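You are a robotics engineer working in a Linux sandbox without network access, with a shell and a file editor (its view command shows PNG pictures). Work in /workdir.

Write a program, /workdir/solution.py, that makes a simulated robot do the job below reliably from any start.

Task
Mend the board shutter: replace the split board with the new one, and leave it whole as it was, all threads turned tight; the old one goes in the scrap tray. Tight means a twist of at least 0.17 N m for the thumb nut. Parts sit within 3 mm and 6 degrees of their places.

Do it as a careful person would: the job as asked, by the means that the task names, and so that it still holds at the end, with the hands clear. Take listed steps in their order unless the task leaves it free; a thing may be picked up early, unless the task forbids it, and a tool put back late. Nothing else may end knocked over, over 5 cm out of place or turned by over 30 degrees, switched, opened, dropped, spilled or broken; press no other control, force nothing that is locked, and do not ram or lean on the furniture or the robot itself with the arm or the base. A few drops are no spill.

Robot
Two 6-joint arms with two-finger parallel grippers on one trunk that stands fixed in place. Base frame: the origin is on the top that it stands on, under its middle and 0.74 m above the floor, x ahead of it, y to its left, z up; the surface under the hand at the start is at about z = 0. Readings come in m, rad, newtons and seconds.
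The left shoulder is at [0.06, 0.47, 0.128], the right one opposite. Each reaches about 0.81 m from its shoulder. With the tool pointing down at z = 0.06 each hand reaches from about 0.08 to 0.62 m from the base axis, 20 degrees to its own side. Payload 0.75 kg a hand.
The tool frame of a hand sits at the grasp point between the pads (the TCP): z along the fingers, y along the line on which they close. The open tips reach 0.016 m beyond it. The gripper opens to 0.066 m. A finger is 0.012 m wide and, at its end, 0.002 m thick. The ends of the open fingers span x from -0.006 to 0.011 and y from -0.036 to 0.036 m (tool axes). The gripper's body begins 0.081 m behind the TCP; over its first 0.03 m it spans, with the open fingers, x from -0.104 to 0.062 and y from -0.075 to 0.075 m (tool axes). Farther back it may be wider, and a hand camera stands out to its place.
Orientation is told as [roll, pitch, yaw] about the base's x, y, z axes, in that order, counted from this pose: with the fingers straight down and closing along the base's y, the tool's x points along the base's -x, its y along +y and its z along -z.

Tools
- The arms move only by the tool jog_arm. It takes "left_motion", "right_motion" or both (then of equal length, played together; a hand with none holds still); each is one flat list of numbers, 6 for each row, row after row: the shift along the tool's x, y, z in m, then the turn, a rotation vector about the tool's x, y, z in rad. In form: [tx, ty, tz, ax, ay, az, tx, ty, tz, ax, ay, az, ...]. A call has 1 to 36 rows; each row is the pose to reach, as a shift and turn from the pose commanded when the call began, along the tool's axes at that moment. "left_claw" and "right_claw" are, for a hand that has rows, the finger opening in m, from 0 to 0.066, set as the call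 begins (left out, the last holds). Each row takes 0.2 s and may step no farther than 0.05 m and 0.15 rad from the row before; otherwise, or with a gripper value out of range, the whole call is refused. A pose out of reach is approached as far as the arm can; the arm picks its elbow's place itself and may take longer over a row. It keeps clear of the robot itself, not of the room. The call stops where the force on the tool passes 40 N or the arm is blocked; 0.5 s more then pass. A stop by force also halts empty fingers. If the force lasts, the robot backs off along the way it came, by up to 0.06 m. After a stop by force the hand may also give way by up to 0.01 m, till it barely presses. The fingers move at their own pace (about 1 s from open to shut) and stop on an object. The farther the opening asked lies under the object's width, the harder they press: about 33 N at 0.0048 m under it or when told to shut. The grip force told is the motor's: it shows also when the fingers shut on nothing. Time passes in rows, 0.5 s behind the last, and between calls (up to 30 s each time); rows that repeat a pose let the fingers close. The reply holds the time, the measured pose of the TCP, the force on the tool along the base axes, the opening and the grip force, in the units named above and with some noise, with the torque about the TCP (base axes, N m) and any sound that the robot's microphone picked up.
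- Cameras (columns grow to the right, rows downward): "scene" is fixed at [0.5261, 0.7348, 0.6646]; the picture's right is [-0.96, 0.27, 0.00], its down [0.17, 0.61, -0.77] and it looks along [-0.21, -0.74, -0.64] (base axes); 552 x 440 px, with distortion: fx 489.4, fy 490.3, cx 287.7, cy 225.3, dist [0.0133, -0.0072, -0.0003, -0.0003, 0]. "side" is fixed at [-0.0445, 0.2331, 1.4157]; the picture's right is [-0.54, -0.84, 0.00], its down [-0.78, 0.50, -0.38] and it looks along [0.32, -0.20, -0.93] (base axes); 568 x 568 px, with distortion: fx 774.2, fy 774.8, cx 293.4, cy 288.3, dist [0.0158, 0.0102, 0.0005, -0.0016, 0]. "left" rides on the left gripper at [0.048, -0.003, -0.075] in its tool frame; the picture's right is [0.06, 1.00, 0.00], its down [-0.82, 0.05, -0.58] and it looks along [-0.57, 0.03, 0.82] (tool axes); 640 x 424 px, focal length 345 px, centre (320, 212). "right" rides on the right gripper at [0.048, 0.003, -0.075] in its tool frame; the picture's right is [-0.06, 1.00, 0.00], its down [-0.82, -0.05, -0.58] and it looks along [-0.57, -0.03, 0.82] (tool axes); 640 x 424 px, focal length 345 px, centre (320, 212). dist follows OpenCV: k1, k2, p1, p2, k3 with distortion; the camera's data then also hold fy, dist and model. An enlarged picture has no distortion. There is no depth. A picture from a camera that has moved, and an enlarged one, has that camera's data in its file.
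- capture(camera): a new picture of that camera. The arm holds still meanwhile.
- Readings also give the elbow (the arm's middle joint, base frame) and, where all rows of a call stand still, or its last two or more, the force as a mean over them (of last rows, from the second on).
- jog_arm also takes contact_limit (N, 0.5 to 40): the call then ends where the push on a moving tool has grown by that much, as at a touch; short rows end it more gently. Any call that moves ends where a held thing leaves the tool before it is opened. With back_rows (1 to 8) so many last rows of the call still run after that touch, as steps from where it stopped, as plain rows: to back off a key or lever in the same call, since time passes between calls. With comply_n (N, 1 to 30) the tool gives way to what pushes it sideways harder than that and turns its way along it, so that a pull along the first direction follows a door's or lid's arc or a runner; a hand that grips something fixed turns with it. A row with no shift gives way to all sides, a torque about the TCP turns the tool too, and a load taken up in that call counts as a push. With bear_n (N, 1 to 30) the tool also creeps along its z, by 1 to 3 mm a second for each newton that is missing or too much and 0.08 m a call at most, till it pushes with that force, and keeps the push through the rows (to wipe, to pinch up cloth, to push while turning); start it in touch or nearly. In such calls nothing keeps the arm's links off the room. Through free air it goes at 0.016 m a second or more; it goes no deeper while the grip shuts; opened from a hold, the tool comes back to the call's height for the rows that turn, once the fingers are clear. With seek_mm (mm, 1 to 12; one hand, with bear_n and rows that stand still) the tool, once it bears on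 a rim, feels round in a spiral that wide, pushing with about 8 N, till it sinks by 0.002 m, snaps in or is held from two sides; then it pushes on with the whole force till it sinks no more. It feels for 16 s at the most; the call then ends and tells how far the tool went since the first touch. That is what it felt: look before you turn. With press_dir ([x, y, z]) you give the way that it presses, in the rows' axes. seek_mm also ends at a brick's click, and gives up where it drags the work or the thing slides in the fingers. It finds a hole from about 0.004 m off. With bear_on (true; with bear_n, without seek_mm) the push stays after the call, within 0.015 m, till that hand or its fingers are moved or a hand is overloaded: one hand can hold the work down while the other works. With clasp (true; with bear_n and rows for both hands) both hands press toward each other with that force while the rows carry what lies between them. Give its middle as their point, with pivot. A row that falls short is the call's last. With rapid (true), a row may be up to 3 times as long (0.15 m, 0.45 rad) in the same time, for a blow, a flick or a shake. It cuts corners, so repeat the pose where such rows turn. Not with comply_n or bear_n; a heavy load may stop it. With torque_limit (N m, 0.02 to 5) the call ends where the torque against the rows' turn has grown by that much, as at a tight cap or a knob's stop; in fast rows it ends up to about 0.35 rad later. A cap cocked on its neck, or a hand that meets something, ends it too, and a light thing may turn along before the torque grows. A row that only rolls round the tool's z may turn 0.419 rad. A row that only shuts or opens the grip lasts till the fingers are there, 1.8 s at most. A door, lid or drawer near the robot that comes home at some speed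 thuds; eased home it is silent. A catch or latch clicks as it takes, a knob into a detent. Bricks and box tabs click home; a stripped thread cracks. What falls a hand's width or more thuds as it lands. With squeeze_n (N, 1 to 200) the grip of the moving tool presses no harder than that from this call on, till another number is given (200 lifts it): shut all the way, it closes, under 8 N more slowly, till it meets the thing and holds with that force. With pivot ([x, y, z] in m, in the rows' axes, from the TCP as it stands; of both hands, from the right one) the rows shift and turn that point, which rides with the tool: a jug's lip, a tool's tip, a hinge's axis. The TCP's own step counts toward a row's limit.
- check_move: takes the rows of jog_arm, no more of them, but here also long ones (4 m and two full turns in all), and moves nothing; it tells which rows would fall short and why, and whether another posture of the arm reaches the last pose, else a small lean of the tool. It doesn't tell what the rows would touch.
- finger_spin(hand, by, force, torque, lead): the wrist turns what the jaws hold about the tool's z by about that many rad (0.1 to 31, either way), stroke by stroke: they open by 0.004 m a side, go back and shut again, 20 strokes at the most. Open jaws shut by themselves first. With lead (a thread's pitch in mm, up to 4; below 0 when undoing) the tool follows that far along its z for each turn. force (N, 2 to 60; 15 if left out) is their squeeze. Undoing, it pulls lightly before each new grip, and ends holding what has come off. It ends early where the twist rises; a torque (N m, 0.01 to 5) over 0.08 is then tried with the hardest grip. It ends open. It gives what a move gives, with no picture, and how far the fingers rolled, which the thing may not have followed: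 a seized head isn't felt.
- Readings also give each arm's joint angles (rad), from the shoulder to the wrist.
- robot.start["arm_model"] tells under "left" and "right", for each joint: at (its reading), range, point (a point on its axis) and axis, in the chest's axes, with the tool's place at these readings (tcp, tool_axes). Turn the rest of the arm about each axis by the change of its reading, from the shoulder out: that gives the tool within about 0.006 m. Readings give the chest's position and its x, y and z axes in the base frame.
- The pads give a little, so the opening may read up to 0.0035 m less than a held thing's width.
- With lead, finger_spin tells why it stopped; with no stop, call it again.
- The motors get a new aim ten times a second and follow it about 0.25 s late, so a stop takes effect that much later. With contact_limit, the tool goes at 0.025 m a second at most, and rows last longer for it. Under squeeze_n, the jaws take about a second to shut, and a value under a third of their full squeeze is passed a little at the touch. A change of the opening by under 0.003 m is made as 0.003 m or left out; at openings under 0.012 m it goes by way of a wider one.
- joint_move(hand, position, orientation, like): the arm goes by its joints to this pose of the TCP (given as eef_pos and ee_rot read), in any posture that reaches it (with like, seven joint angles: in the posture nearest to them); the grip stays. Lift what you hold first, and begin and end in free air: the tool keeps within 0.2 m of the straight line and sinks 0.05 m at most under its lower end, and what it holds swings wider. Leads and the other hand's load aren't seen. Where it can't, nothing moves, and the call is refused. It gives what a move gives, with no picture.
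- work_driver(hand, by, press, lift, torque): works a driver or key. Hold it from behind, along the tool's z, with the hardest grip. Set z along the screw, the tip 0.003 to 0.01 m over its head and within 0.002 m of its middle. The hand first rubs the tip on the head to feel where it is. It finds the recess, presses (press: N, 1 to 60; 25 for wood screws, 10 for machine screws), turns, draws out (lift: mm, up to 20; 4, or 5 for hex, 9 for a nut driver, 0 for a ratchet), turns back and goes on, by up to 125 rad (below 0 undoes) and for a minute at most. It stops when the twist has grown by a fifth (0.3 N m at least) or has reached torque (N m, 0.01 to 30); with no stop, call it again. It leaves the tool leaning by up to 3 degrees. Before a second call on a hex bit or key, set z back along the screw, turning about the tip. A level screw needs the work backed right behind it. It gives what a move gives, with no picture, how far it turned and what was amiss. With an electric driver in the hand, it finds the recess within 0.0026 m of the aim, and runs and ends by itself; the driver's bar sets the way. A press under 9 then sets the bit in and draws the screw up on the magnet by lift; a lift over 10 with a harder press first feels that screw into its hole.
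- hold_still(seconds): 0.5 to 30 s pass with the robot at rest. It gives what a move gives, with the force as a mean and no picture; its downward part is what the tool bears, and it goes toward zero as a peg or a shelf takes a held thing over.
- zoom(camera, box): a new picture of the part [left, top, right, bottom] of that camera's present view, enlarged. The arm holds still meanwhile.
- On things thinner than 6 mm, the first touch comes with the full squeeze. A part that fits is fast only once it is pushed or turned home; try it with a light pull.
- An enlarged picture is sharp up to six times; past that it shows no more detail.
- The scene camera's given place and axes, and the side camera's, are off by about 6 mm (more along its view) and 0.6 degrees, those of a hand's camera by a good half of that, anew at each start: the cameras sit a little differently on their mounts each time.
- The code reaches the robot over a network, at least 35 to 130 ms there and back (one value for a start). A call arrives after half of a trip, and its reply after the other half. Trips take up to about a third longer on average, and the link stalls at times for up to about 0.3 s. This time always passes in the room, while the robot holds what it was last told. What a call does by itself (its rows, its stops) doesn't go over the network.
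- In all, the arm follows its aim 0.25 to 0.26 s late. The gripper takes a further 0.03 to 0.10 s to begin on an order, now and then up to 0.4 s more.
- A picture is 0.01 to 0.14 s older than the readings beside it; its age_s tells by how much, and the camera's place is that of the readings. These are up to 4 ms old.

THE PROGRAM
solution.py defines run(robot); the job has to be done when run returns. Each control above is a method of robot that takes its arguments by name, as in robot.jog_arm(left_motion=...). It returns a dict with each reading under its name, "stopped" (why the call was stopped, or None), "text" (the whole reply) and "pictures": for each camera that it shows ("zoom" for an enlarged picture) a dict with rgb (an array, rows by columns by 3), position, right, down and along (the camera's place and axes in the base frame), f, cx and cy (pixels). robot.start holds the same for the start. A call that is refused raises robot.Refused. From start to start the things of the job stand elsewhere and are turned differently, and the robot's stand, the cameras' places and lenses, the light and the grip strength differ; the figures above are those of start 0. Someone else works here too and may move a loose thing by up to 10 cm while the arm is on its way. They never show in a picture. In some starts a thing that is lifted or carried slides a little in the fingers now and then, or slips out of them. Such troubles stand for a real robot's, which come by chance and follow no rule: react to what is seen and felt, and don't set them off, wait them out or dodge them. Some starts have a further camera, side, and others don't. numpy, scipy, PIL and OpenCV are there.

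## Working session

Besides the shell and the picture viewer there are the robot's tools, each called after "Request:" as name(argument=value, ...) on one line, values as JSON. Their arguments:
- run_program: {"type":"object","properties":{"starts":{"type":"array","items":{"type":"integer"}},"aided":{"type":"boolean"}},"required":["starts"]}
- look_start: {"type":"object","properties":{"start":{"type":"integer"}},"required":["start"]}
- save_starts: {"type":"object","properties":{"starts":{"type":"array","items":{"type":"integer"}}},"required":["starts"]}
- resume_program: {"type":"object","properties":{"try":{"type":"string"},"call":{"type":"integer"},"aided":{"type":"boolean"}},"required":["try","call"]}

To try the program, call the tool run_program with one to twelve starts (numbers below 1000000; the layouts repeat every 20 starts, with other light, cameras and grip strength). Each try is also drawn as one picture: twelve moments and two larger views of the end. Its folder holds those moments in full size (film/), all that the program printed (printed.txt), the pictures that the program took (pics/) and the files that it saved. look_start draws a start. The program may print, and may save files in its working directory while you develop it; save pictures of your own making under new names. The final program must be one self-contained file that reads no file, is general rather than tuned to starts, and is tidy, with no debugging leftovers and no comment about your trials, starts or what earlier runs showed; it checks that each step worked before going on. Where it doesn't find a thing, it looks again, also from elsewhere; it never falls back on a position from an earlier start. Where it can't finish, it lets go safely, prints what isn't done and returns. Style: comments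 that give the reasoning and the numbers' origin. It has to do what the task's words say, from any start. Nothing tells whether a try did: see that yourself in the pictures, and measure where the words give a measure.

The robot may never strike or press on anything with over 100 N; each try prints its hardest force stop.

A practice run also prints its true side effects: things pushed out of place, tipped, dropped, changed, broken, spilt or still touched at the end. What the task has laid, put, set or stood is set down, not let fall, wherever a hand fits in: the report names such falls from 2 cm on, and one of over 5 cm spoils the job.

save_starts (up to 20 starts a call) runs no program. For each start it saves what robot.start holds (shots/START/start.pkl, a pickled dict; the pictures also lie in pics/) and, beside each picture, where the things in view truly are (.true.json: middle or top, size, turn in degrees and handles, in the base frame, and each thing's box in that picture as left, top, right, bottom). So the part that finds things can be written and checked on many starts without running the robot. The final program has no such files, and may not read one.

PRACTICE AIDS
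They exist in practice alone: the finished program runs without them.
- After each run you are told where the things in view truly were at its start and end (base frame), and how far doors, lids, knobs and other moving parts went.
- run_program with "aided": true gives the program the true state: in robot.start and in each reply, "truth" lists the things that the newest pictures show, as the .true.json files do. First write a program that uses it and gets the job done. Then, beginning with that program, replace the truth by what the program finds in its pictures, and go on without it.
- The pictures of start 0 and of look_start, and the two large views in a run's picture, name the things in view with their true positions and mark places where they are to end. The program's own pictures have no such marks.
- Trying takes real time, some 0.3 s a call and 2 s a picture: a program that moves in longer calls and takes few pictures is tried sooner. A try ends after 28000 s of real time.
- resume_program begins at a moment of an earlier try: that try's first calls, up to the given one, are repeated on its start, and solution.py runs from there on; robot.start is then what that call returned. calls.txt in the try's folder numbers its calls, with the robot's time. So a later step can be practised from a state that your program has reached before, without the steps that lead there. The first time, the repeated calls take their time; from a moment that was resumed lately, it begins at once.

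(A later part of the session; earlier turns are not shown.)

View /workdir/v/m.png

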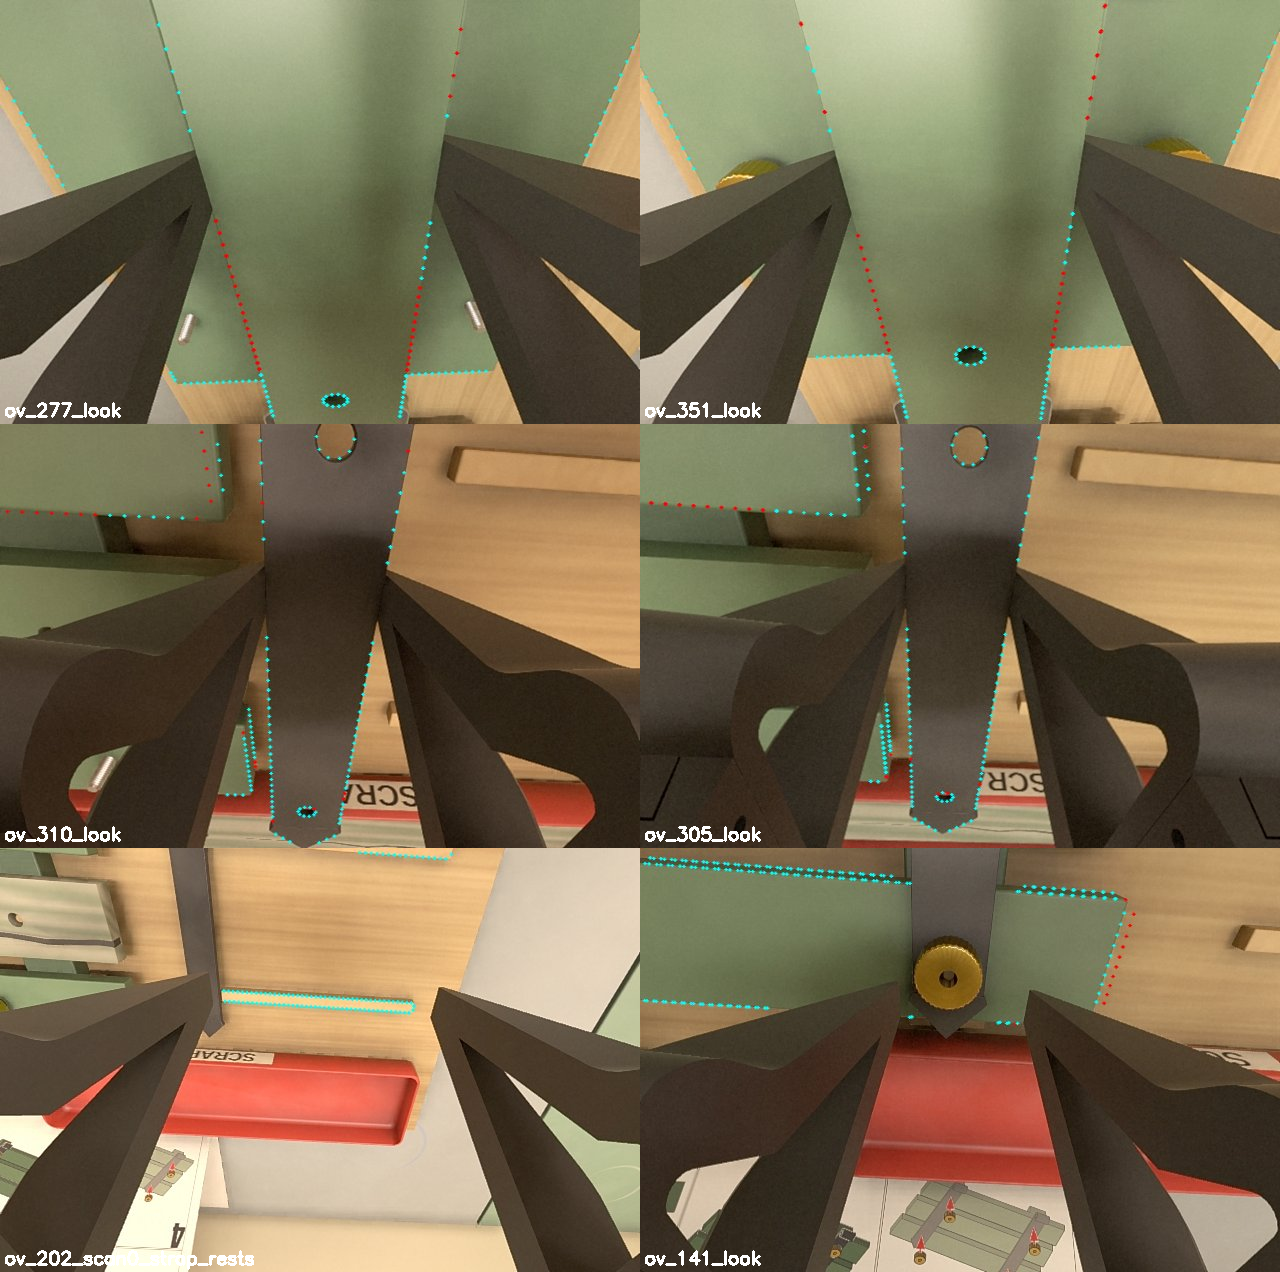

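```bash
cd /workdir; wc -l dev/*.py; cat dev/job.py
```

```text
   337 dev/arm.py
    31 dev/base0.py
    28 dev/e1.py
   194 dev/eyes.py
    71 dev/fingerfit.py
   110 dev/geom.py
     9 dev/head.py
   453 dev/job.py
    44 dev/kinfit0.py
    13 dev/link.py
    28 dev/link_dev.py
    15 dev/off.py
    51 dev/posefit0.py
    20 dev/run.py
    37 dev/run_dev.py
   179 dev/shapes.py
    55 dev/tools.py
    14 dev/view0.py
   360 dev/vision.py
    29 dev/x2.py
    21 dev/x3.py
    52 dev/x4.py
    37 dev/x5.py
    63 dev/x_common.py
  2251 total
from dev.eyes import *


# ---------------------------------------------------------------- finding, taking and putting down

CLEARANCE = 0.013  # under a carried thing: a moving arm sags by up to 5 mm, and the tips may reach 4 mm lower
LEAN = 35 * DEG  # leaning farther, the gripper's body would hang as low as the fingers
SNAG = 12  # N; a growth of the push by this much is more than the joints' friction makes, so a thing has caught
TRIES = 8  # at moving one part, falls and all


class Hands(Bench):

    def rest_pose(self, arm):
        """Straight ahead of the shoulder, where the arm is out of the other's way and its elbow off the wall."""
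        return arm.base @ tool_at(0.27, 0.44 * arm.sign, 0.2)

    def go(self, arm, H, claw=None):
        """Take the empty hand to H, with the other hand out of its way."""
        for other in self.arms:
            if other is not arm and not near(other.where(), self.rest_pose(other), 0.05, np.pi):
                self.fly(other, self.rest_pose(other))
        self.fly(arm, H, claw)

    def fly(self, arm, H, claw=None):
        """Go up, across 20 mm over the highest thing on the bench, and down to H."""
        here = arm.where()
        if np.linalg.norm((H - here)[:2, 3]) < 0.008:
            return arm.move(H, 0.02, claw)
        top = max(thing.points(thing.T)[:, 2].max() for thing in self.others(None)) + 0.02
        up, over = (raised(T, max(top - apply(T, hand_points(OPEN))[:, 2].min(), 0)) for T in (here, H))
        # By way of the mean heading, so that the wrist never turns the short way round through its stop.
        middle = tool_at(*(up + over)[:3, 3] / 2, (arm.bearing(up) + arm.bearing(over)) / 2)
        legs = ((here, up, 0.015), (up, middle, 0.035), (middle, over, 0.035), (over, H, 0.02))
        arm.follow([T for leg in legs for T in between(*leg)], claw)

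    def look_from(self, x, y, side=None):
        """A picture from as near to over that spot as the hand on its side (or on this one) gets with ease."""
        arm = self.arms[0 if (y if side is None else side) > 0.02 else 1]
        shifts = [(dx, dy) for dx in np.arange(-8, 5) * 0.025 for dy in np.arange(-6, 7) * 0.025]
        for dx, dy in sorted(shifts, key=np.linalg.norm):
            H = tool_at(x + dx, y + dy, 0.22)
            q = arm.posture(H)
            if q is not None and q[2] > 0.6 and arm.elbow_out(q) < 0.015:  # the elbow still bent, and off the wall
                self.go(arm, H, OPEN)
                break
        return arm, self.look(arm)

    def find(self, thing):
        """Look for a thing round its last known place, and then all over the bench. A loose part may lie any way
        up, and it takes pictures from several sides to tell how."""
        spots = [(x, y) for y in (0.32, 0.11, -0.11, -0.32) for x in (0.15, -0.06, -0.27)]
        if thing.T is not None:
            spots = [thing.T[:2, 3]] + sorted(spots, key=lambda spot: np.linalg.norm(thing.T[:2, 3] - spot))
        loose = bool(thing.shape.rolls)
        for x, y in spots:
            # The camera looks ahead, so it stands short of the spot.
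            stands = ((-0.1, -0.04), (-0.1, 0.04), (0, 0)) if loose else ((-0.03, 0),)
            arms, views = zip(*(self.look_from(x + dx, y + dy, y) for dx, dy in stands))
            levels = (0.016, BOARD_TOP) if loose else (JIG_TOP,)
            if self.adopt(thing, self.sightings(views, thing, (x, y), 0.17, levels, loose)):
                if thing in self.nuts:
                    close = arms[-1].look_closer(thing.middle())
                    self.link.note(cam=close.camera, tool=arms[-1].where(), things={t.name: t.T for t in self.others(None)})  # dev
                    level = thing.middle()[2] - 0.01
                    self.adopt(thing, self.sightings([close], thing, thing.middle(), 0.02, [level], loose))
                self.link.say('FOUND', thing.name, mm(step_of(thing.T)))  # dev
                return
        raise Trouble('the %s is nowhere to be seen' % thing.name)

    def landing(self, thing, goal, hold):
        """The tool's pose that puts a thing with this hold at its goal. If it was taken lying on its side, that is
        too much of a lean; then it is turned part of the way, and rights itself when it is let go."""
        H = goal @ inv(hold)
        if lean_of(H) > LEAN:
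            about = pose(apply(goal, (0, 0, thing.shape.top / 2)))
            H = about @ pose(R=rot(unit(np.cross(H[:3, 2], (0, 0, -1))) * (lean_of(H) - LEAN))) @ inv(about) @ H
            H = raised(H, goal[2, 3] - thing.points(H @ hold)[:, 2].min())
        return H

    def choose(self, thing, goal):
        """The arm and grip that take the thing to its goal best: with room for the fingers at both ends, with
        little lean and turn of the hand, and with the elbow well bent."""
        options = []
        for grip in thing.shape.grips:
            start, end = grip.aim(thing.T), self.landing(thing, goal, inv(grip.T))
            if lean_of(start) < 50 * DEG:
                hand = np.r_[hand_points(grip.opening), hand_points(grip.width)]
                squeeze = sum(max(1 - self.room(apply(H, hand), thing) / MM, 0) for H in (start, end))
                cost = grip.cost + 0.7 * squeeze + 0.5 * abs(wrap(heading(start) - heading(end)))
                cost += 10 * max(lean_of(start) - LEAN, 0) + 6 * lean_of(goal @ grip.T)
                options.append((cost, grip, start, end))
        best = (np.inf, None, None)
        for cost, grip, start, end in sorted(options, key=lambda option: option[0]):
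            for arm in self.arms if cost < best[0] else ():
                postures = [arm.posture(H) for T in (start, end) for H in (T, backed(T, 0.04))]
                if all(q is not None for q in postures):
                    stretch = max(1 - 0.5 * q[2] for q in postures)
                    best = min(best, (cost + stretch, arm, grip), key=lambda choice: choice[0])
        if best[1] is None:
            raise Trouble('the %s is out of reach' % thing.name)
        self.link.say('  chose', best[1].side, 'cost %.2f' % best[0], 'grip', thing.shape.grips.index(best[2]), mm(best[2].T[:3, 3]), 'lean', round(lean_of(best[2].aim(thing.T)) / DEG), round(lean_of(goal @ best[2].T) / DEG), 'room', mm(self.room(apply(best[2].aim(thing.T), hand_points(best[2].opening)), thing)))  # dev
        return best[1:]

    def approach(self, thing, goal):
        """Bring an open hand round the thing, having seen from close above that it is still there."""
        for _ in range(5):
            arm, grip = self.choose(thing, goal)
            planned = grip.aim(thing.T)
            self.go(arm, backed(planned, 0.04), grip.opening)
            if not self.confirm(self.look(arm), thing):
                self.find(thing)
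            elif near(planned, grip.aim(thing.T), 0.008, 0.1):
                aim = grip.aim(thing.T)
                arm.move(backed(aim, 0.015), 0.015)
                arm.settle(backed(aim, 0.015), (0.001, 0.001, 0.002, 0.015, 0.015, 0.015), 3)
                arm.move(aim, 0.005)
                arm.settle(aim, (0.0015, 0.0015, 0.001, 0.015, 0.015, 0.02), 2)
                self.link.say('at', thing.name, mm(step_of(inv(aim) @ arm.where())), arm.force.round(1))  # dev
                if arm.force[2] < 8:  # else a finger has come down on something
                    arm.grasp = grip
                    return arm
                arm.move(backed(aim, 0.04), 0.01)
        raise Trouble('the %s could not be got between the fingers' % thing.name)

    def lift(self, arm, thing):
        """Lift what the fingers have shut on clear of its surroundings."""
        # Shutting has centred it between the pads; along them it sits where it lay.
        x, _, z = apply(inv(arm.where()), arm.grasp.aim(thing.T)[:3, 3])
        arm.held = thing
        arm.hold = arm.likely_hold = pose((x, 0, z)) @ inv(arm.grasp.T)
        self.check_grip(arm)
        arm.take_weight(thing.shape.weight)
        rise = CLEARANCE - min(self.headroom(thing.points(thing.T), thing), 0)
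        arm.move(raised(arm.where(), rise), 0.004)
        self.link.say('lifted', thing.name, 'by', mm(rise), mm(arm.where()[:3, 3]), arm.gap, arm.reading('grip_force'), arm.force.round(1))  # dev
        self.shaken()
        self.look(arm)

    def low_way(self, arm, H, clearance):
        """Poses that take the held thing to above the tool's pose H, so far over whatever lies under it."""
        thing = arm.held
        way = [arm.where()] + between(arm.where(), H, 0.012)
        hand = hand_points(arm.gap)
        needs = [T[2, 3] - min(self.headroom(thing.points(T @ arm.hold), thing),
                               self.headroom(apply(T, hand), thing) + 0.004) for T in way]
        heights = [max(needs[max(i - 3, 0):i + 4]) + clearance for i in range(len(way))]
        stops = way[:1] + [raised(T, z - T[2, 3]) for T, z in zip(way, heights)]
        return [T for leg in zip(stops, stops[1:]) for T in between(*leg, 0.015)]

    def carry(self, arm, goal):
        """Carry the held thing to above its goal, slowly and low: if it slips, it neither falls far nor tumbles.
        A picture after each 12 rows tells whether it has slid. Where that doesn't show, or it has caught on
        something, it is carried higher."""
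        snags = 0
        while snags < 3:
            clearance = CLEARANCE * (1 + snags + (not arm.hold_seen))
            path = self.low_way(arm, self.landing(arm.held, goal, arm.hold), clearance)
            leg = path if len(path) < 17 else path[:12]
            stopped = arm.follow(leg, contact_limit=SNAG)
            self.link.say('carried', arm.held.name, len(leg), 'of', len(path), mm(arm.where()[:3, 3]), arm.gap, arm.force.round(1))  # dev
            self.look(arm)
            if stopped:
                snags += 1
            elif leg is path:
                return
        raise Lost('the %s keeps catching on something' % arm.held.name)

    def let_go(self, arm):
        """Ease off, open the fingers and draw back."""
        arm.held = None
        arm.jog([arm.q] * 2, arm.grasp.opening)
        arm.move(backed(arm.where(), 0.04), 0.008)
        self.shaken()

    def put_down(self, arm):
        """Lower what the fingers may still hold until something bears it, and let go."""
        for _ in range(12 if arm.held and arm.gap > 0.003 else 0):
            # The soft arm stays behind its aim only where something holds it up.
            short = arm.where()[2, 3] - arm.model(arm.q + arm.lead)[2, 3]
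            self.link.say('down', mm(arm.where()[:3, 3]), 'short', mm(short), arm.force.round(1))  # dev
            if short > 0.006 or self.link.last['stopped']:
                break
            arm.sink(0.004)
        arm.track()
        self.let_go(arm)

    def set_down(self, arm):
        """Carry the held thing to its resting place, and put it down there."""
        thing = arm.held
        self.carry(arm, thing.rest)
        arm.press(self.landing(thing, thing.rest, arm.hold), 0.003, 0.005, (0.0015, 0.0015, 0.0015, 0.015, 0.015, 0.015))
        self.put_down(arm)
        thing.T = levelled(thing.T)


# ---------------------------------------------------------------- the job

THREAD = 6.0 * 2 * np.pi  # a nut's turn from the thread's start to its seat: 6 mm at a pitch of 1 mm
NUT_FREE = STRAP_TOP + 0.006  # a nut's height there
FLAT = np.pi / 4  # the nut grips like an octagon, so the pads meet flats again after each eighth of a turn
STROKE = 7 * FLAT  # the most that the wrist's range allows
# Twists in N m as they read. 0.17 is asked; the wrist's friction adds up to 0.075, and a mean of three readings is
# 0.015 unsure. The aim lies higher, yet under the 0.4 at which the pads ride over the nut's corners.
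TIGHT, TIGHT_AIM = 0.26, 0.30


class Job(Hands):

    def shift(self, thing, goal, deliver, done):
        """Take a part and deliver it, until a picture shows that this is done. One that slips is taken up anew."""
        for _ in range(TRIES):
            arm = self.approach(thing, goal())
            try:
                if self.on_stud(thing):
                    self.undo(arm, thing)
                else:
                    arm.set_fingers(0)
                    self.lift(arm, thing)
                deliver(arm)
                if not self.confirm(self.look(arm), thing):
                    self.link.say('NOT CONFIRMED', thing.name)  # dev
                    self.find(thing)
            except Lost:
                self.link.say('LOST', thing.name, __import__('sys').exc_info()[1])  # dev
                self.put_down(arm)
                self.find(thing)
            if done(thing):
                return
        raise Trouble('the %s would not go where it belongs' % thing.name)

    # ---- putting a part aside

    def put_aside(self, thing):
        if thing.support is not self.frame:
            self.find(thing.support)
        self.shift(thing, lambda: thing.rest, self.set_down, self.lies_aside)

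    def lies_aside(self, thing):
        if thing is self.old:  # on the tray's floor, within its walls
            self.find(self.tray)
            self.link.say('in tray', mm(np.abs(apply(inv(self.tray.T), thing.points(thing.T))).max(0)))  # dev
            return (np.abs(apply(inv(self.tray.T), thing.points(thing.T))) < (0.051, 0.1925, 0.027)).all()
        if thing in self.nuts:
            return np.linalg.norm((thing.T - thing.rest)[:3, 3]) < 0.008 and tilt_of(thing.T) < 0.1
        if near(thing.T, thing.rest, 0.02, 0.15):
            return True
        self.find(thing.support)  # it may have been moved
        return False

    # ---- fitting a part over its pins

    def thread_on(self, arm, tips, depth):
        """Bring the held part down over its studs or dowels, whose tips stand at that height, at least so deep.
        The holes have about 0.9 mm of play, and the hand lands within some 0.6 mm; so it may take a few tries,
        and the later ones go round the place in rings. If none does it, or the part sits badly in the fingers, it
        is laid aside for a new grip."""
        thing = arm.held
        if self.sits_well(arm):
            self.carry(arm, thing.place)
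        rings = [r * np.array((np.cos(a), np.sin(a))) for r in (0.0008, 0.0015) for a in np.arange(6) * 2.1 + r * 600]
        yaw = 0.05 if thing in self.nuts else 0.004
        for offset in [(0, 0)] * 3 + rings:
            if thing in self.nuts:
                close = arm.look_closer(thing.middle())
                self.measure_hold(arm, close)
                self.link.note(cam=close.camera, tool=arm.where()); self.link.show(close, close.fits, 'close')  # dev
            if not self.sits_well(arm) or np.linalg.norm((thing.T - thing.place)[:2, 3]) > 0.01:
                self.link.say('ODD hold')  # dev
                break
            rim = pose((*offset, tips - thing.place[2, 3])) @ thing.place
            arm.press(rim @ inv(arm.hold), 0.003, 0.007, (0.0005, 0.0005, 0.001, 0.012, 0.012, yaw))
            arm.track()
            self.link.say('PRESSED', thing.name, 0, mm(step_of(inv(rim) @ thing.T)), arm.force.round(1))  # dev
            if thing.T[2, 3] > tips - depth - 0.001:
                arm.sink(0.005)
                arm.track()
                self.link.say('  sunk', mm(step_of(inv(rim) @ thing.T)), arm.force.round(1))  # dev
            self.check_grip(arm)
            self.shaken()
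            if thing.T[2, 3] < tips - depth:
                return True
            arm.move(raised(rim, 0.008) @ inv(arm.hold), 0.005)
            self.look(arm)
        self.set_down(arm)
        return False

    def seat(self, arm):
        """Thread the held board or strap on, and push it down to its place."""
        thing = arm.held
        if self.thread_on(arm, DOWEL_TOP if thing is self.new else STUD_TOP, 0.003):
            goal = pose(np.r_[thing.T[:2, 3], thing.place[2, 3]], thing.place[:3, :3])
            arm.move(raised(goal, -0.003) @ inv(arm.hold), 0.004)
            self.link.say('seated', thing.name, mm(step_of(inv(thing.place) @ arm.where() @ arm.hold)), arm.force.round(1))  # dev
            self.let_go(arm)
            thing.T = goal

    def in_place(self, thing):
        """The task allows 3 mm and 6 degrees; a part that isn't right down on its pins shows by a smaller tilt."""
        return near(thing.place, thing.T, 0.003, 3 * DEG)

    def fit_part(self, thing):
        self.shift(thing, lambda: thing.place, self.seat, self.in_place)

    # ---- the nuts

    def on_stud(self, thing):
        miss = np.abs(thing.T - thing.place)[:3, 3]
        return thing in self.nuts and (miss < (0.004, 0.004, 0.01)).all() and tilt_of(thing.T) < 0.2

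    def regrip(self, arm, nut, twist):
        """Open, turn the wrist to this twist, and centre the hand on the nut again."""
        arm.roll(twist, arm.grasp.opening)
        x, y, z = arm.grasp.aim(nut.T)[:3, 3]
        arm.settle(tool_at(x, y, z, heading(arm.where())), (0.0015, 0.0015, 0.0015, 0.02, 0.02, 0.05), 2)

    def turn(self, arm, nut, twist, claw=None, **options):
        """Turn the nut by the wrist. It rises or sinks by 1 mm a turn, between the thread's ends."""
        before = arm.twist
        stopped = arm.roll(twist, claw, **options)['stopped']
        self.check_grip(arm)
        nut.turned += arm.twist - before
        z = np.clip(nut.T[2, 3] - (arm.twist - before) / (2 * np.pi) * MM, STRAP_TOP, NUT_FREE)
        nut.T = flat(*nut.place[:2, 3], z)
        self.link.say('  stroke', 'turned %.2f' % nut.turned, mm(arm.where()[:3, 3] - nut.T[:3, 3]), arm.gap, arm.reading('ft_torque')[2], arm.force.round(1))  # dev
        return stopped

    def undo(self, arm, nut):
        """Turn a nut off its stud, with a stroke to spare, and lift it. The last stroke ends with the wrist as
        it began, for the nut must not be turned back while it could still catch the thread."""
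        home = arm.twist
        nut.turned, nut.tight = THREAD, False
        while nut.turned + home - arm.twist > -0.9 * STROKE:
            if self.turn(arm, nut, -STROKE / 2, 0):
                raise Lost('the nut does not turn')
            self.regrip(arm, nut, STROKE / 2)
        self.turn(arm, nut, home, 0)
        self.lift(arm, nut)

    def screw_on(self, arm):
        """Set the held nut on its thread's start, and turn it down to its seat and tight."""
        nut = arm.held
        if not self.thread_on(arm, STUD_TOP, 0.0028):
            return
        home = arm.twist
        arm.held = None
        nut.T, nut.turned = raised(nut.place, NUT_FREE - STRAP_TOP), 0.0
        self.turn(arm, nut, STROKE / 2, stride=0.3, touching=True)  # still pressing, so that the thread takes
        arm.jog([arm.q])
        while not nut.tight and nut.turned < THREAD + STROKE:
            self.regrip(arm, nut, arm.twist - FLAT * int((arm.twist + STROKE / 2 + 0.1) / FLAT))
            # A stop on torque comes 0.25 s late, so the last 1.2 rad before the seat are turned slowly.
            fast = np.clip(arm.twist + THREAD - 1.2 - nut.turned, arm.twist + 0.01, STROKE / 2)
            seated = self.turn(arm, nut, fast, 0, torque_limit=0.12)
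            while not seated and arm.twist < STROKE / 2 - 0.1:
                seated = self.turn(arm, nut, min(arm.twist + 3, STROKE / 2), stride=0.1, torque_limit=0.08)
            if seated:
                self.tighten(arm, nut)
        self.regrip(arm, nut, home)
        arm.move(raised(arm.where(), 0.04), 0.01)
        self.shaken()

    def tighten(self, arm, nut):
        """Creep on until the twist is there. On its seat the nut gets there within 0.3 rad."""
        if arm.twist > 2.0:  # too near the wrist's stop
            self.regrip(arm, nut, arm.twist - 4 * FLAT)
            arm.set_fingers(0)
        before, felt = arm.twist, [0.0] * 3
        trace = []  # dev
        while np.mean(felt[-3:]) < TIGHT_AIM and arm.twist + arm.lead[5] * arm.chain.spin < before + 0.8:
            arm.creep(0.05)
            self.check_grip(arm)
            felt.append(abs(arm.reading('ft_torque')[2]))
            trace.append((arm.twist * 1e3, arm.lead[5] * arm.chain.spin * 1e3, abs(arm.reading('ft_torque')[2]) * 1e3, arm.gap * 1e4, np.linalg.norm((arm.where() - nut.T)[:2, 3]) * 1e4))  # dev
        nut.tight = np.convolve(felt, np.ones(3) / 3).max() > TIGHT
        self.link.say('tight', nut.name, '\n', np.round(np.array(trace).T).astype(int))  # dev
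        nut.turned += arm.twist - before
        arm.jog([arm.q])

    def screwed_down(self, nut):
        """Tight within a turn of where the seat should be, and seen there. A nut that binds sooner is cocked."""
        return nut.tight and nut.turned > THREAD - 2 * np.pi and np.linalg.norm((nut.T - nut.place)[:3, 3]) < 0.003

    def fit_nut(self, nut):
        self.shift(nut, lambda: nut.place, self.screw_on, self.screwed_down)

    # ---- from start to end

    def find_shutter(self):
        """Find the shutter to some 20 mm from the room's cameras or, failing that, from the hands'."""
        for arm in self.arms:
            arm.move(self.rest_pose(arm), 0.035)
        for spot in (None, (0.25, 0.15), (0.25, -0.15), (0.35, 0.2), (0.35, -0.2)):
            if spot:
                arm = self.arms[spot[1] < 0]
                arm.move(tool_at(*spot, 0.28), 0.035)
                views = [arm.look()]
                arm.move(self.rest_pose(arm), 0.035)
            else:
                views = self.room_views()
            # The hands' cameras are up to 6 degrees off their readings, those of the room less than one.
            prior = spread(0.02, 0.02, 0.01, 0.07, 0.07, 0.1) if spot else spread(0.02, 0.02, 0.002, 0.01, 0.01, 0.1)
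            finds = [fit([view], self.frame.shape, T, prior, (), 15 if spot else 4)
                     for view in views for T in search(view, self.frame.shape, np.array((0.35, 0, 0)), 0.3)]
            best = max(finds, key=lambda found: found.merit, default=None)
            if best: self.link.say('shutter', '%.2f' % best.share, best.count, mm(step_of(best.T)))  # dev
            if best and best.count > 100 and best.share > 0.4:  # the straps, not yet known, hide a third of it
                return flat(*best.T[:2, 3], 0, wrap(yaw_of(best.T), np.pi))
        raise Trouble('the shutter is nowhere to be seen')

    def survey(self):
        """Find the shutter roughly, then exactly with each hand, and then the other things."""
        base = inv(self.find_shutter())
        for arm in self.arms:
            arm.base = base
            arm.doubt((0, 0, 0), (0.02, 0.02, 0.001), (0.001, 0.001, 0.02))
        self.frame.T, self.frame.shape = np.eye(4), NuttedFrame()
        for thing in [self.old] + self.straps:
            thing.T = thing.place
        views = []
        for arm in self.arms:
            pictures = (self.link.call('capture', camera=arm.side)['pictures'] for _ in range(3))
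            if not (arm.find_mount(self.link.robot.start['pictures']) or any(map(arm.find_mount, pictures))):
                raise Trouble('the %s camera does not show its fingers' % arm.side)
            stands = ((-0.1, 0.07), (-0.05, 0.1), (-0.12, 0.13))
            if not any(self.look_from(x, y * arm.sign)[1].shows_shutter for x, y in stands):
                raise Trouble('the %s camera does not show the shutter' % arm.side)
            views += [self.look_from(x, y * arm.sign)[1] for x, y in ((0.13, 0.23), (-0.03, 0.3))]
        self.frame.shape = Frame()
        for nut in self.nuts:
            nut.T = nut.place
        for thing, level in ((self.tray, JIG_TOP), (self.new, 0.024), (self.dish, JIG_TOP), (self.rests, JIG_TOP)):
            if not self.adopt(thing, [f for view in views for f in self.sightings([view], thing, (0.05, 0), 0.4, [level])]):
                self.find(thing)
            self.link.say('found', thing.name, mm(step_of(thing.T)))  # dev
        self.new.spot = levelled(self.new.T)

    def steps(self):
        steps = [('find the shutter and its parts', self.survey)]
        steps += [('take off the ' + part.name, self.put_aside, part) for part in self.nuts + self.straps]
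        steps += [('put the split board in the scrap tray', self.put_aside, self.old)]
        steps += [('fit the ' + part.name, self.fit_part, part) for part in [self.new] + self.straps[::-1]]
        return steps + [('fit and tighten the ' + nut.name, self.fit_nut, nut) for nut in self.nuts[::-1]]

    def withdraw(self, arm):
        """Put down what the hand may still hold, and take it clear of the work."""
        if arm.held:
            try:
                self.set_down(arm)
            except (Trouble, Lost):
                self.put_down(arm)
        if self.frame.T is not None:
            self.fly(arm, self.rest_pose(arm), OPEN)
```

```bash
cd /workdir; cat dev/eyes.py
```

```text
from dev.arm import *
from dev.link_dev import *


# ---------------------------------------------------------------- knowing where things are

class Bench:
    """What is known of the things on the bench, and the ways of looking that keep it true."""

    def __init__(self, robot):
        self.link = Link(robot)
        self.arms = [Arm(self.link, side) for side in ('left', 'right')]
        self.frame = Thing('shutter', Frame())
        self.tray = Thing('scrap tray', Tray())
        self.dish = Thing('nut dish', Dish())
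        self.rests = Thing('strap rests', Rests())
        self.old = Thing('split board', Board('worn'), flat(0, 0, LEDGE_TOP), self.tray, flat(0, 0, 0.004))
        self.new = Thing('new board', Board('paint'), flat(0, 0, LEDGE_TOP), self.frame)
        # Only the left hand reaches the rests, and only the right one the dish. So the right strap is laid across
        # the dish, its middle over the dish's, and each nut waits on the sound board next to its stud: 45 mm
        # off, which leaves room for the turning fingers, and on the side away from where the strap goes.
        self.straps = [Thing('left strap', Strap(), flat(0, STUD_Y, BOARD_TOP), self.rests, flat(0, 0, 0.008)),
                       Thing('right strap', Strap(), flat(0, -STUD_Y, BOARD_TOP), self.dish, flat(0.0225, 0, 0.013))]
        self.nuts = [Thing('%s %s nut' % (end, side), Nut(), flat(x, s * STUD_Y, STRAP_TOP),
                           self.frame, flat(x, s * (STUD_Y - 0.045), BOARD_TOP))
                     for side, s in (('right', -1), ('left', 1)) for end, x in (('near', -STUD_X), ('far', STUD_X))]

    def others(self, thing):
        known = [self.frame, self.old, self.new, self.tray, self.dish, self.rests] + self.straps + self.nuts
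        return [other for other in known if other is not thing and other.T is not None]

    def headroom(self, points, but):
        """How far these points are above whatever else lies under them, or within 15 mm of that. The jig's own
        stops, which aren't modelled, reach 24 mm."""
        floor = np.full(len(points), 0.024)
        for other in self.others(but):
            for box in other.shape.boxes:
                lo, hi = np.sort(apply(inv(levelled(other.T)) @ other.T, corners(*box)), 0)[[0, -1]]
                local = apply(inv(levelled(other.T)), points)[:, :2]
                over = ((local > lo[:2] - 0.015) & (local < hi[:2] + 0.015)).all(1)
                floor[over] = np.maximum(floor[over], other.T[2, 3] + hi[2])
        return (points[:, 2] - floor).min()

    def room(self, points, but):
        """The least distance of these points from anything else, negative inside it. Besides the things, there is
        the jig under them, which begins at x = -0.134, and the leaflet, which leans back from behind its far edge."""
        x, _, z = points.T
        least = min((z - JIG_TOP * (x > -0.134)).min(), (0.235 + 0.6 * z - x).min())
        for other in self.others(but):
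            boxes, local = np.array(other.shape.boxes), apply(inv(other.T), points)[:, None]
            out = np.maximum(boxes[:, 0] - local, local - boxes[:, 1])
            least = min(least, (np.linalg.norm(np.maximum(out, 0), axis=2) + np.minimum(out.max(2), 0)).min())
        return least

    # ---- the hand's own pose

    def fix(self, arm, view):
        """Learn the hand's true pose from where the shutter shows in its picture."""
        arm.drift()
        H, screens = arm.where(), self.others(self.frame)
        known = arm.tool_cov()[0] + arm.encoder_cov()
        for cov in (known, known + np.diag([0.005 ** 2] * 3 + [0.02 ** 2] * 3)):
            unsure = np.sqrt(np.diag(cov))
            pixels = view.f * (unsure[:3].max() / 0.15 + unsure[3:].max())
            # Where the pose is too unsure for the nearest edges to be the right ones, many likely poses are tried.
            best = best_fit([view], self.frame.shape, np.eye(4), carried(np.linalg.inv(cov), H), screens,
                            np.clip(3 * pixels, 8, 25) if pixels < 40 else 40, tries=int(20 + 2 * pixels) if pixels > 8 else 4)
            self.link.say('  fix', arm.side, '%.2f' % best.share, best.count, 'px %.1f' % pixels, 'surprise', mm(apply(inv(best.T), H[:3, 3]) - H[:3, 3]), mm(-rotvec(best.T[:3, :3])), 'at', mm(H[:3, 3]))  # dev
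            view.fits = getattr(view, 'fits', []) + [best]  # dev
            if best.share > 0.6 and best.count > 30:
                true = inv(best.T) @ H
                arm.learn(true, carried(best.info, inv(true)))
                view.camera = arm.camera()
                return True
            if best.count < 60 * best.share or not best.count:  # hardly any of the shutter is in view
                break
        return False

    def shaken(self):
        """The shutter has a millimetre of play in the jig, and may have used it."""
        for arm in self.arms:
            arm.doubt((0, 0, 0), (0.001, 0.001, 0.0001), (0.0005, 0.0005, 0.007))

    # ---- the thing in the fingers

    def check_grip(self, arm):
        """Raise Lost unless the fingers stand as far apart as the thing is wide; the pads give by a millimetre."""
        if not -0.003 < arm.gap - arm.grasp.width < 0.004:
            raise Lost('the fingers are %.0f mm apart' % (arm.gap / MM))

    def measure_hold(self, arm, view):
        """Find how the held thing sits. The pads fix it across and in yaw; it can slide and swivel between them."""
        thing, H = arm.held, arm.where()
        home, pads = H @ arm.likely_hold, H @ PADS
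        usual = spread(0.002, 0.0005, 0.0015, 0.01, 0.01 if thing in self.nuts else 0.04, 0.01)
        slid = spread(0.006, 0.0005, 0.004, 0.04, 0.12, 0.01)
        for prior, tries, enough in ((usual, 8, 0.75), (slid, 40, 0.65)):
            best = best_fit([view], thing.shape, H @ arm.hold, carried(prior, inv(home) @ pads), (), 15, home, tries)
            self.link.say('  hold', thing.name, '%.2f' % best.share, best.count, 'change', mm(step_of(inv(pads) @ best.T @ inv(H @ arm.hold) @ pads)), 'slide', mm(step_of(inv(PADS) @ inv(H) @ best.T @ arm.grasp.T @ PADS)), 'gap', arm.gap)  # dev
            view.fits = getattr(view, 'fits', []) + [best]  # dev
            if best.share > enough and best.count > 15:
                arm.hold = inv(H) @ best.T
                if prior is slid:
                    arm.likely_hold = arm.hold
                return True
        return False

    def slide(self, arm):
        """The step by which the held thing sits otherwise between the pads than its grip was meant."""
        return step_of(inv(PADS) @ arm.hold @ arm.grasp.T @ PADS)

    def sits_well(self, arm):
        """Whether the held thing has been seen to sit so that it can be put on pins with an upright hand."""
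        upright = lean_of(inv(arm.hold)) < 0.15
        return arm.hold_seen and upright and np.linalg.norm(self.slide(arm)[:3]) < 0.006

    def look(self, arm):
        """Take a picture with this hand, and learn from it where the hand is and how it holds what it has."""
        view = arm.look()
        if arm.held:
            self.check_grip(arm)
            arm.hold_seen = self.measure_hold(arm, view)
            arm.track()
            if self.slide(arm)[2] > 0.007:  # the tips reach 8 to 12 mm down its sides
                raise Lost('the %s has slid to the fingertips' % arm.held.name)
        view.shows_shutter = self.fix(arm, view)
        arm.track()
        self.link.note(cam=view.camera, tool=arm.where(), things={t.name: t.T for t in self.others(None)}); self.link.show(view, view.fits, 'look')  # dev
        return view

    # ---- things that lie about

    def believable(self, thing, found):
        """Whether enough of the outline was found, in the right colour, not in mid-air, and not on something else
        of the same make."""
        needed = {Nut: 20, Rests: 110}.get(type(thing.shape), 45)  # one of the two rests alone gives about 90
        if found.share < 0.65 or found.least < 4 or found.count < needed or found.stained > 0.3 * found.count:
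            return False
        if self.room(thing.points(found.T), thing) > 0.018:  # the new board's own rests lift it by 12 mm
            return False
        twins = [other.T[:3, 3] for other in self.others(thing) if type(other.shape) is type(thing.shape)]
        if isinstance(thing.shape, Board):
            twins += [(x, 0, LEDGE_TOP) for x in (-STUD_X, STUD_X)]
        size = np.maximum(thing.shape.boxes[0][1] * 0.6, 0.012)
        return all(np.abs(apply(inv(found.T), twin) / size).max() > 1 for twin in twins)

    def confirm(self, view, thing):
        """Measure a thing that should show about where it was last known."""
        prior = spread(0.005, 0.005, 0.003, 0.02, 0.02, 0.03)
        found = best_fit([view], thing.shape, thing.T, prior, self.others(thing), 15)
        self.link.say('  confirm', thing.name, '%.2f' % found.share, found.count, 'change', mm(step_of(inv(thing.T) @ found.T)), 'at', mm(step_of(found.T)))  # dev
        self.link.show(view, [found], 'confirm ' + thing.name)  # dev
        seen = self.believable(thing, found)
        if seen:
            thing.T = found.T
        return seen

    def sightings(self, views, thing, centre, radius, levels, tumbled=False):
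        """Believable poses of a thing within radius of the centre that fit all these pictures. It lies at about
        one of these heights and, unless it may have tumbled, level."""
        screens, rolls = self.others(thing), thing.shape.rolls if tumbled else ()
        prior = spread(0.02, 0.02, 0.012, *[0.2 if tumbled else 0.04] * 2, 0.1)
        finds = [fit(views, thing.shape, T, prior, screens, 15) for view in views for level in levels
                 for T in search(view, thing.shape, np.r_[centre[:2], level], radius, screens, rolls)]
        finds = sorted(finds, key=lambda found: -found.merit)
        finds = [best_fit(views, thing.shape, found.T, 10 * prior, screens, 15) for found in finds[:5]]
        self.link.say('  scan', thing.name, [('%.2f' % f.share, f.count, int(f.least), *mm(f.T[:3, 3], 0).tolist(), round(tilt_of(f.T) / DEG)) for f in sorted(finds, key=lambda f: -f.merit)[:3]])  # dev
        self.link.note(scan=(thing.name, len(views), centre, radius, levels, tumbled))  # dev
        for k, view in enumerate(views): self.link.show(view, sorted(finds, key=lambda f: -f.merit)[:1], 'scan%d %s' % (k, thing.name))  # dev
        return [found for found in finds if self.believable(thing, found)]

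    def adopt(self, thing, finds):
        """Take the best of these as the thing's pose; of a symmetric thing, the like pose that is turned least."""
        if finds:
            T, period = max(finds, key=lambda found: found.merit).T, thing.shape.period
            if isinstance(thing.shape, Board) and T[2, 2] < 0:
                T = T @ pose((0, 0, thing.shape.top), DOWN)
            if period:
                T = T @ flat(0, 0, 0, wrap(yaw_of(T), period) - yaw_of(T))
            elif tilt_of(T) > 0.06:  # tipped about its own y
                T = flat(*T[:3, 3], np.arctan2(T[1, 2], T[0, 2])) @ pose(R=rot((0, tilt_of(T), 0)))
            else:
                T = flat(*T[:3, 3])
            thing.T = T
        return bool(finds)

    def room_views(self):
        """New pictures from the cameras that stand in the room, in the base frame."""
        views = []
        for name in sorted({'scene', 'side'} & set(self.link.robot.start['pictures'])):
            picture = self.link.call('capture', camera=name)['pictures'][name]
            axes = Rotation.from_matrix(np.array([picture[k] for k in ('right', 'down', 'along')]).T).as_matrix()
            views.append(View(picture, pose(picture['position'], axes)))
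        return views
```

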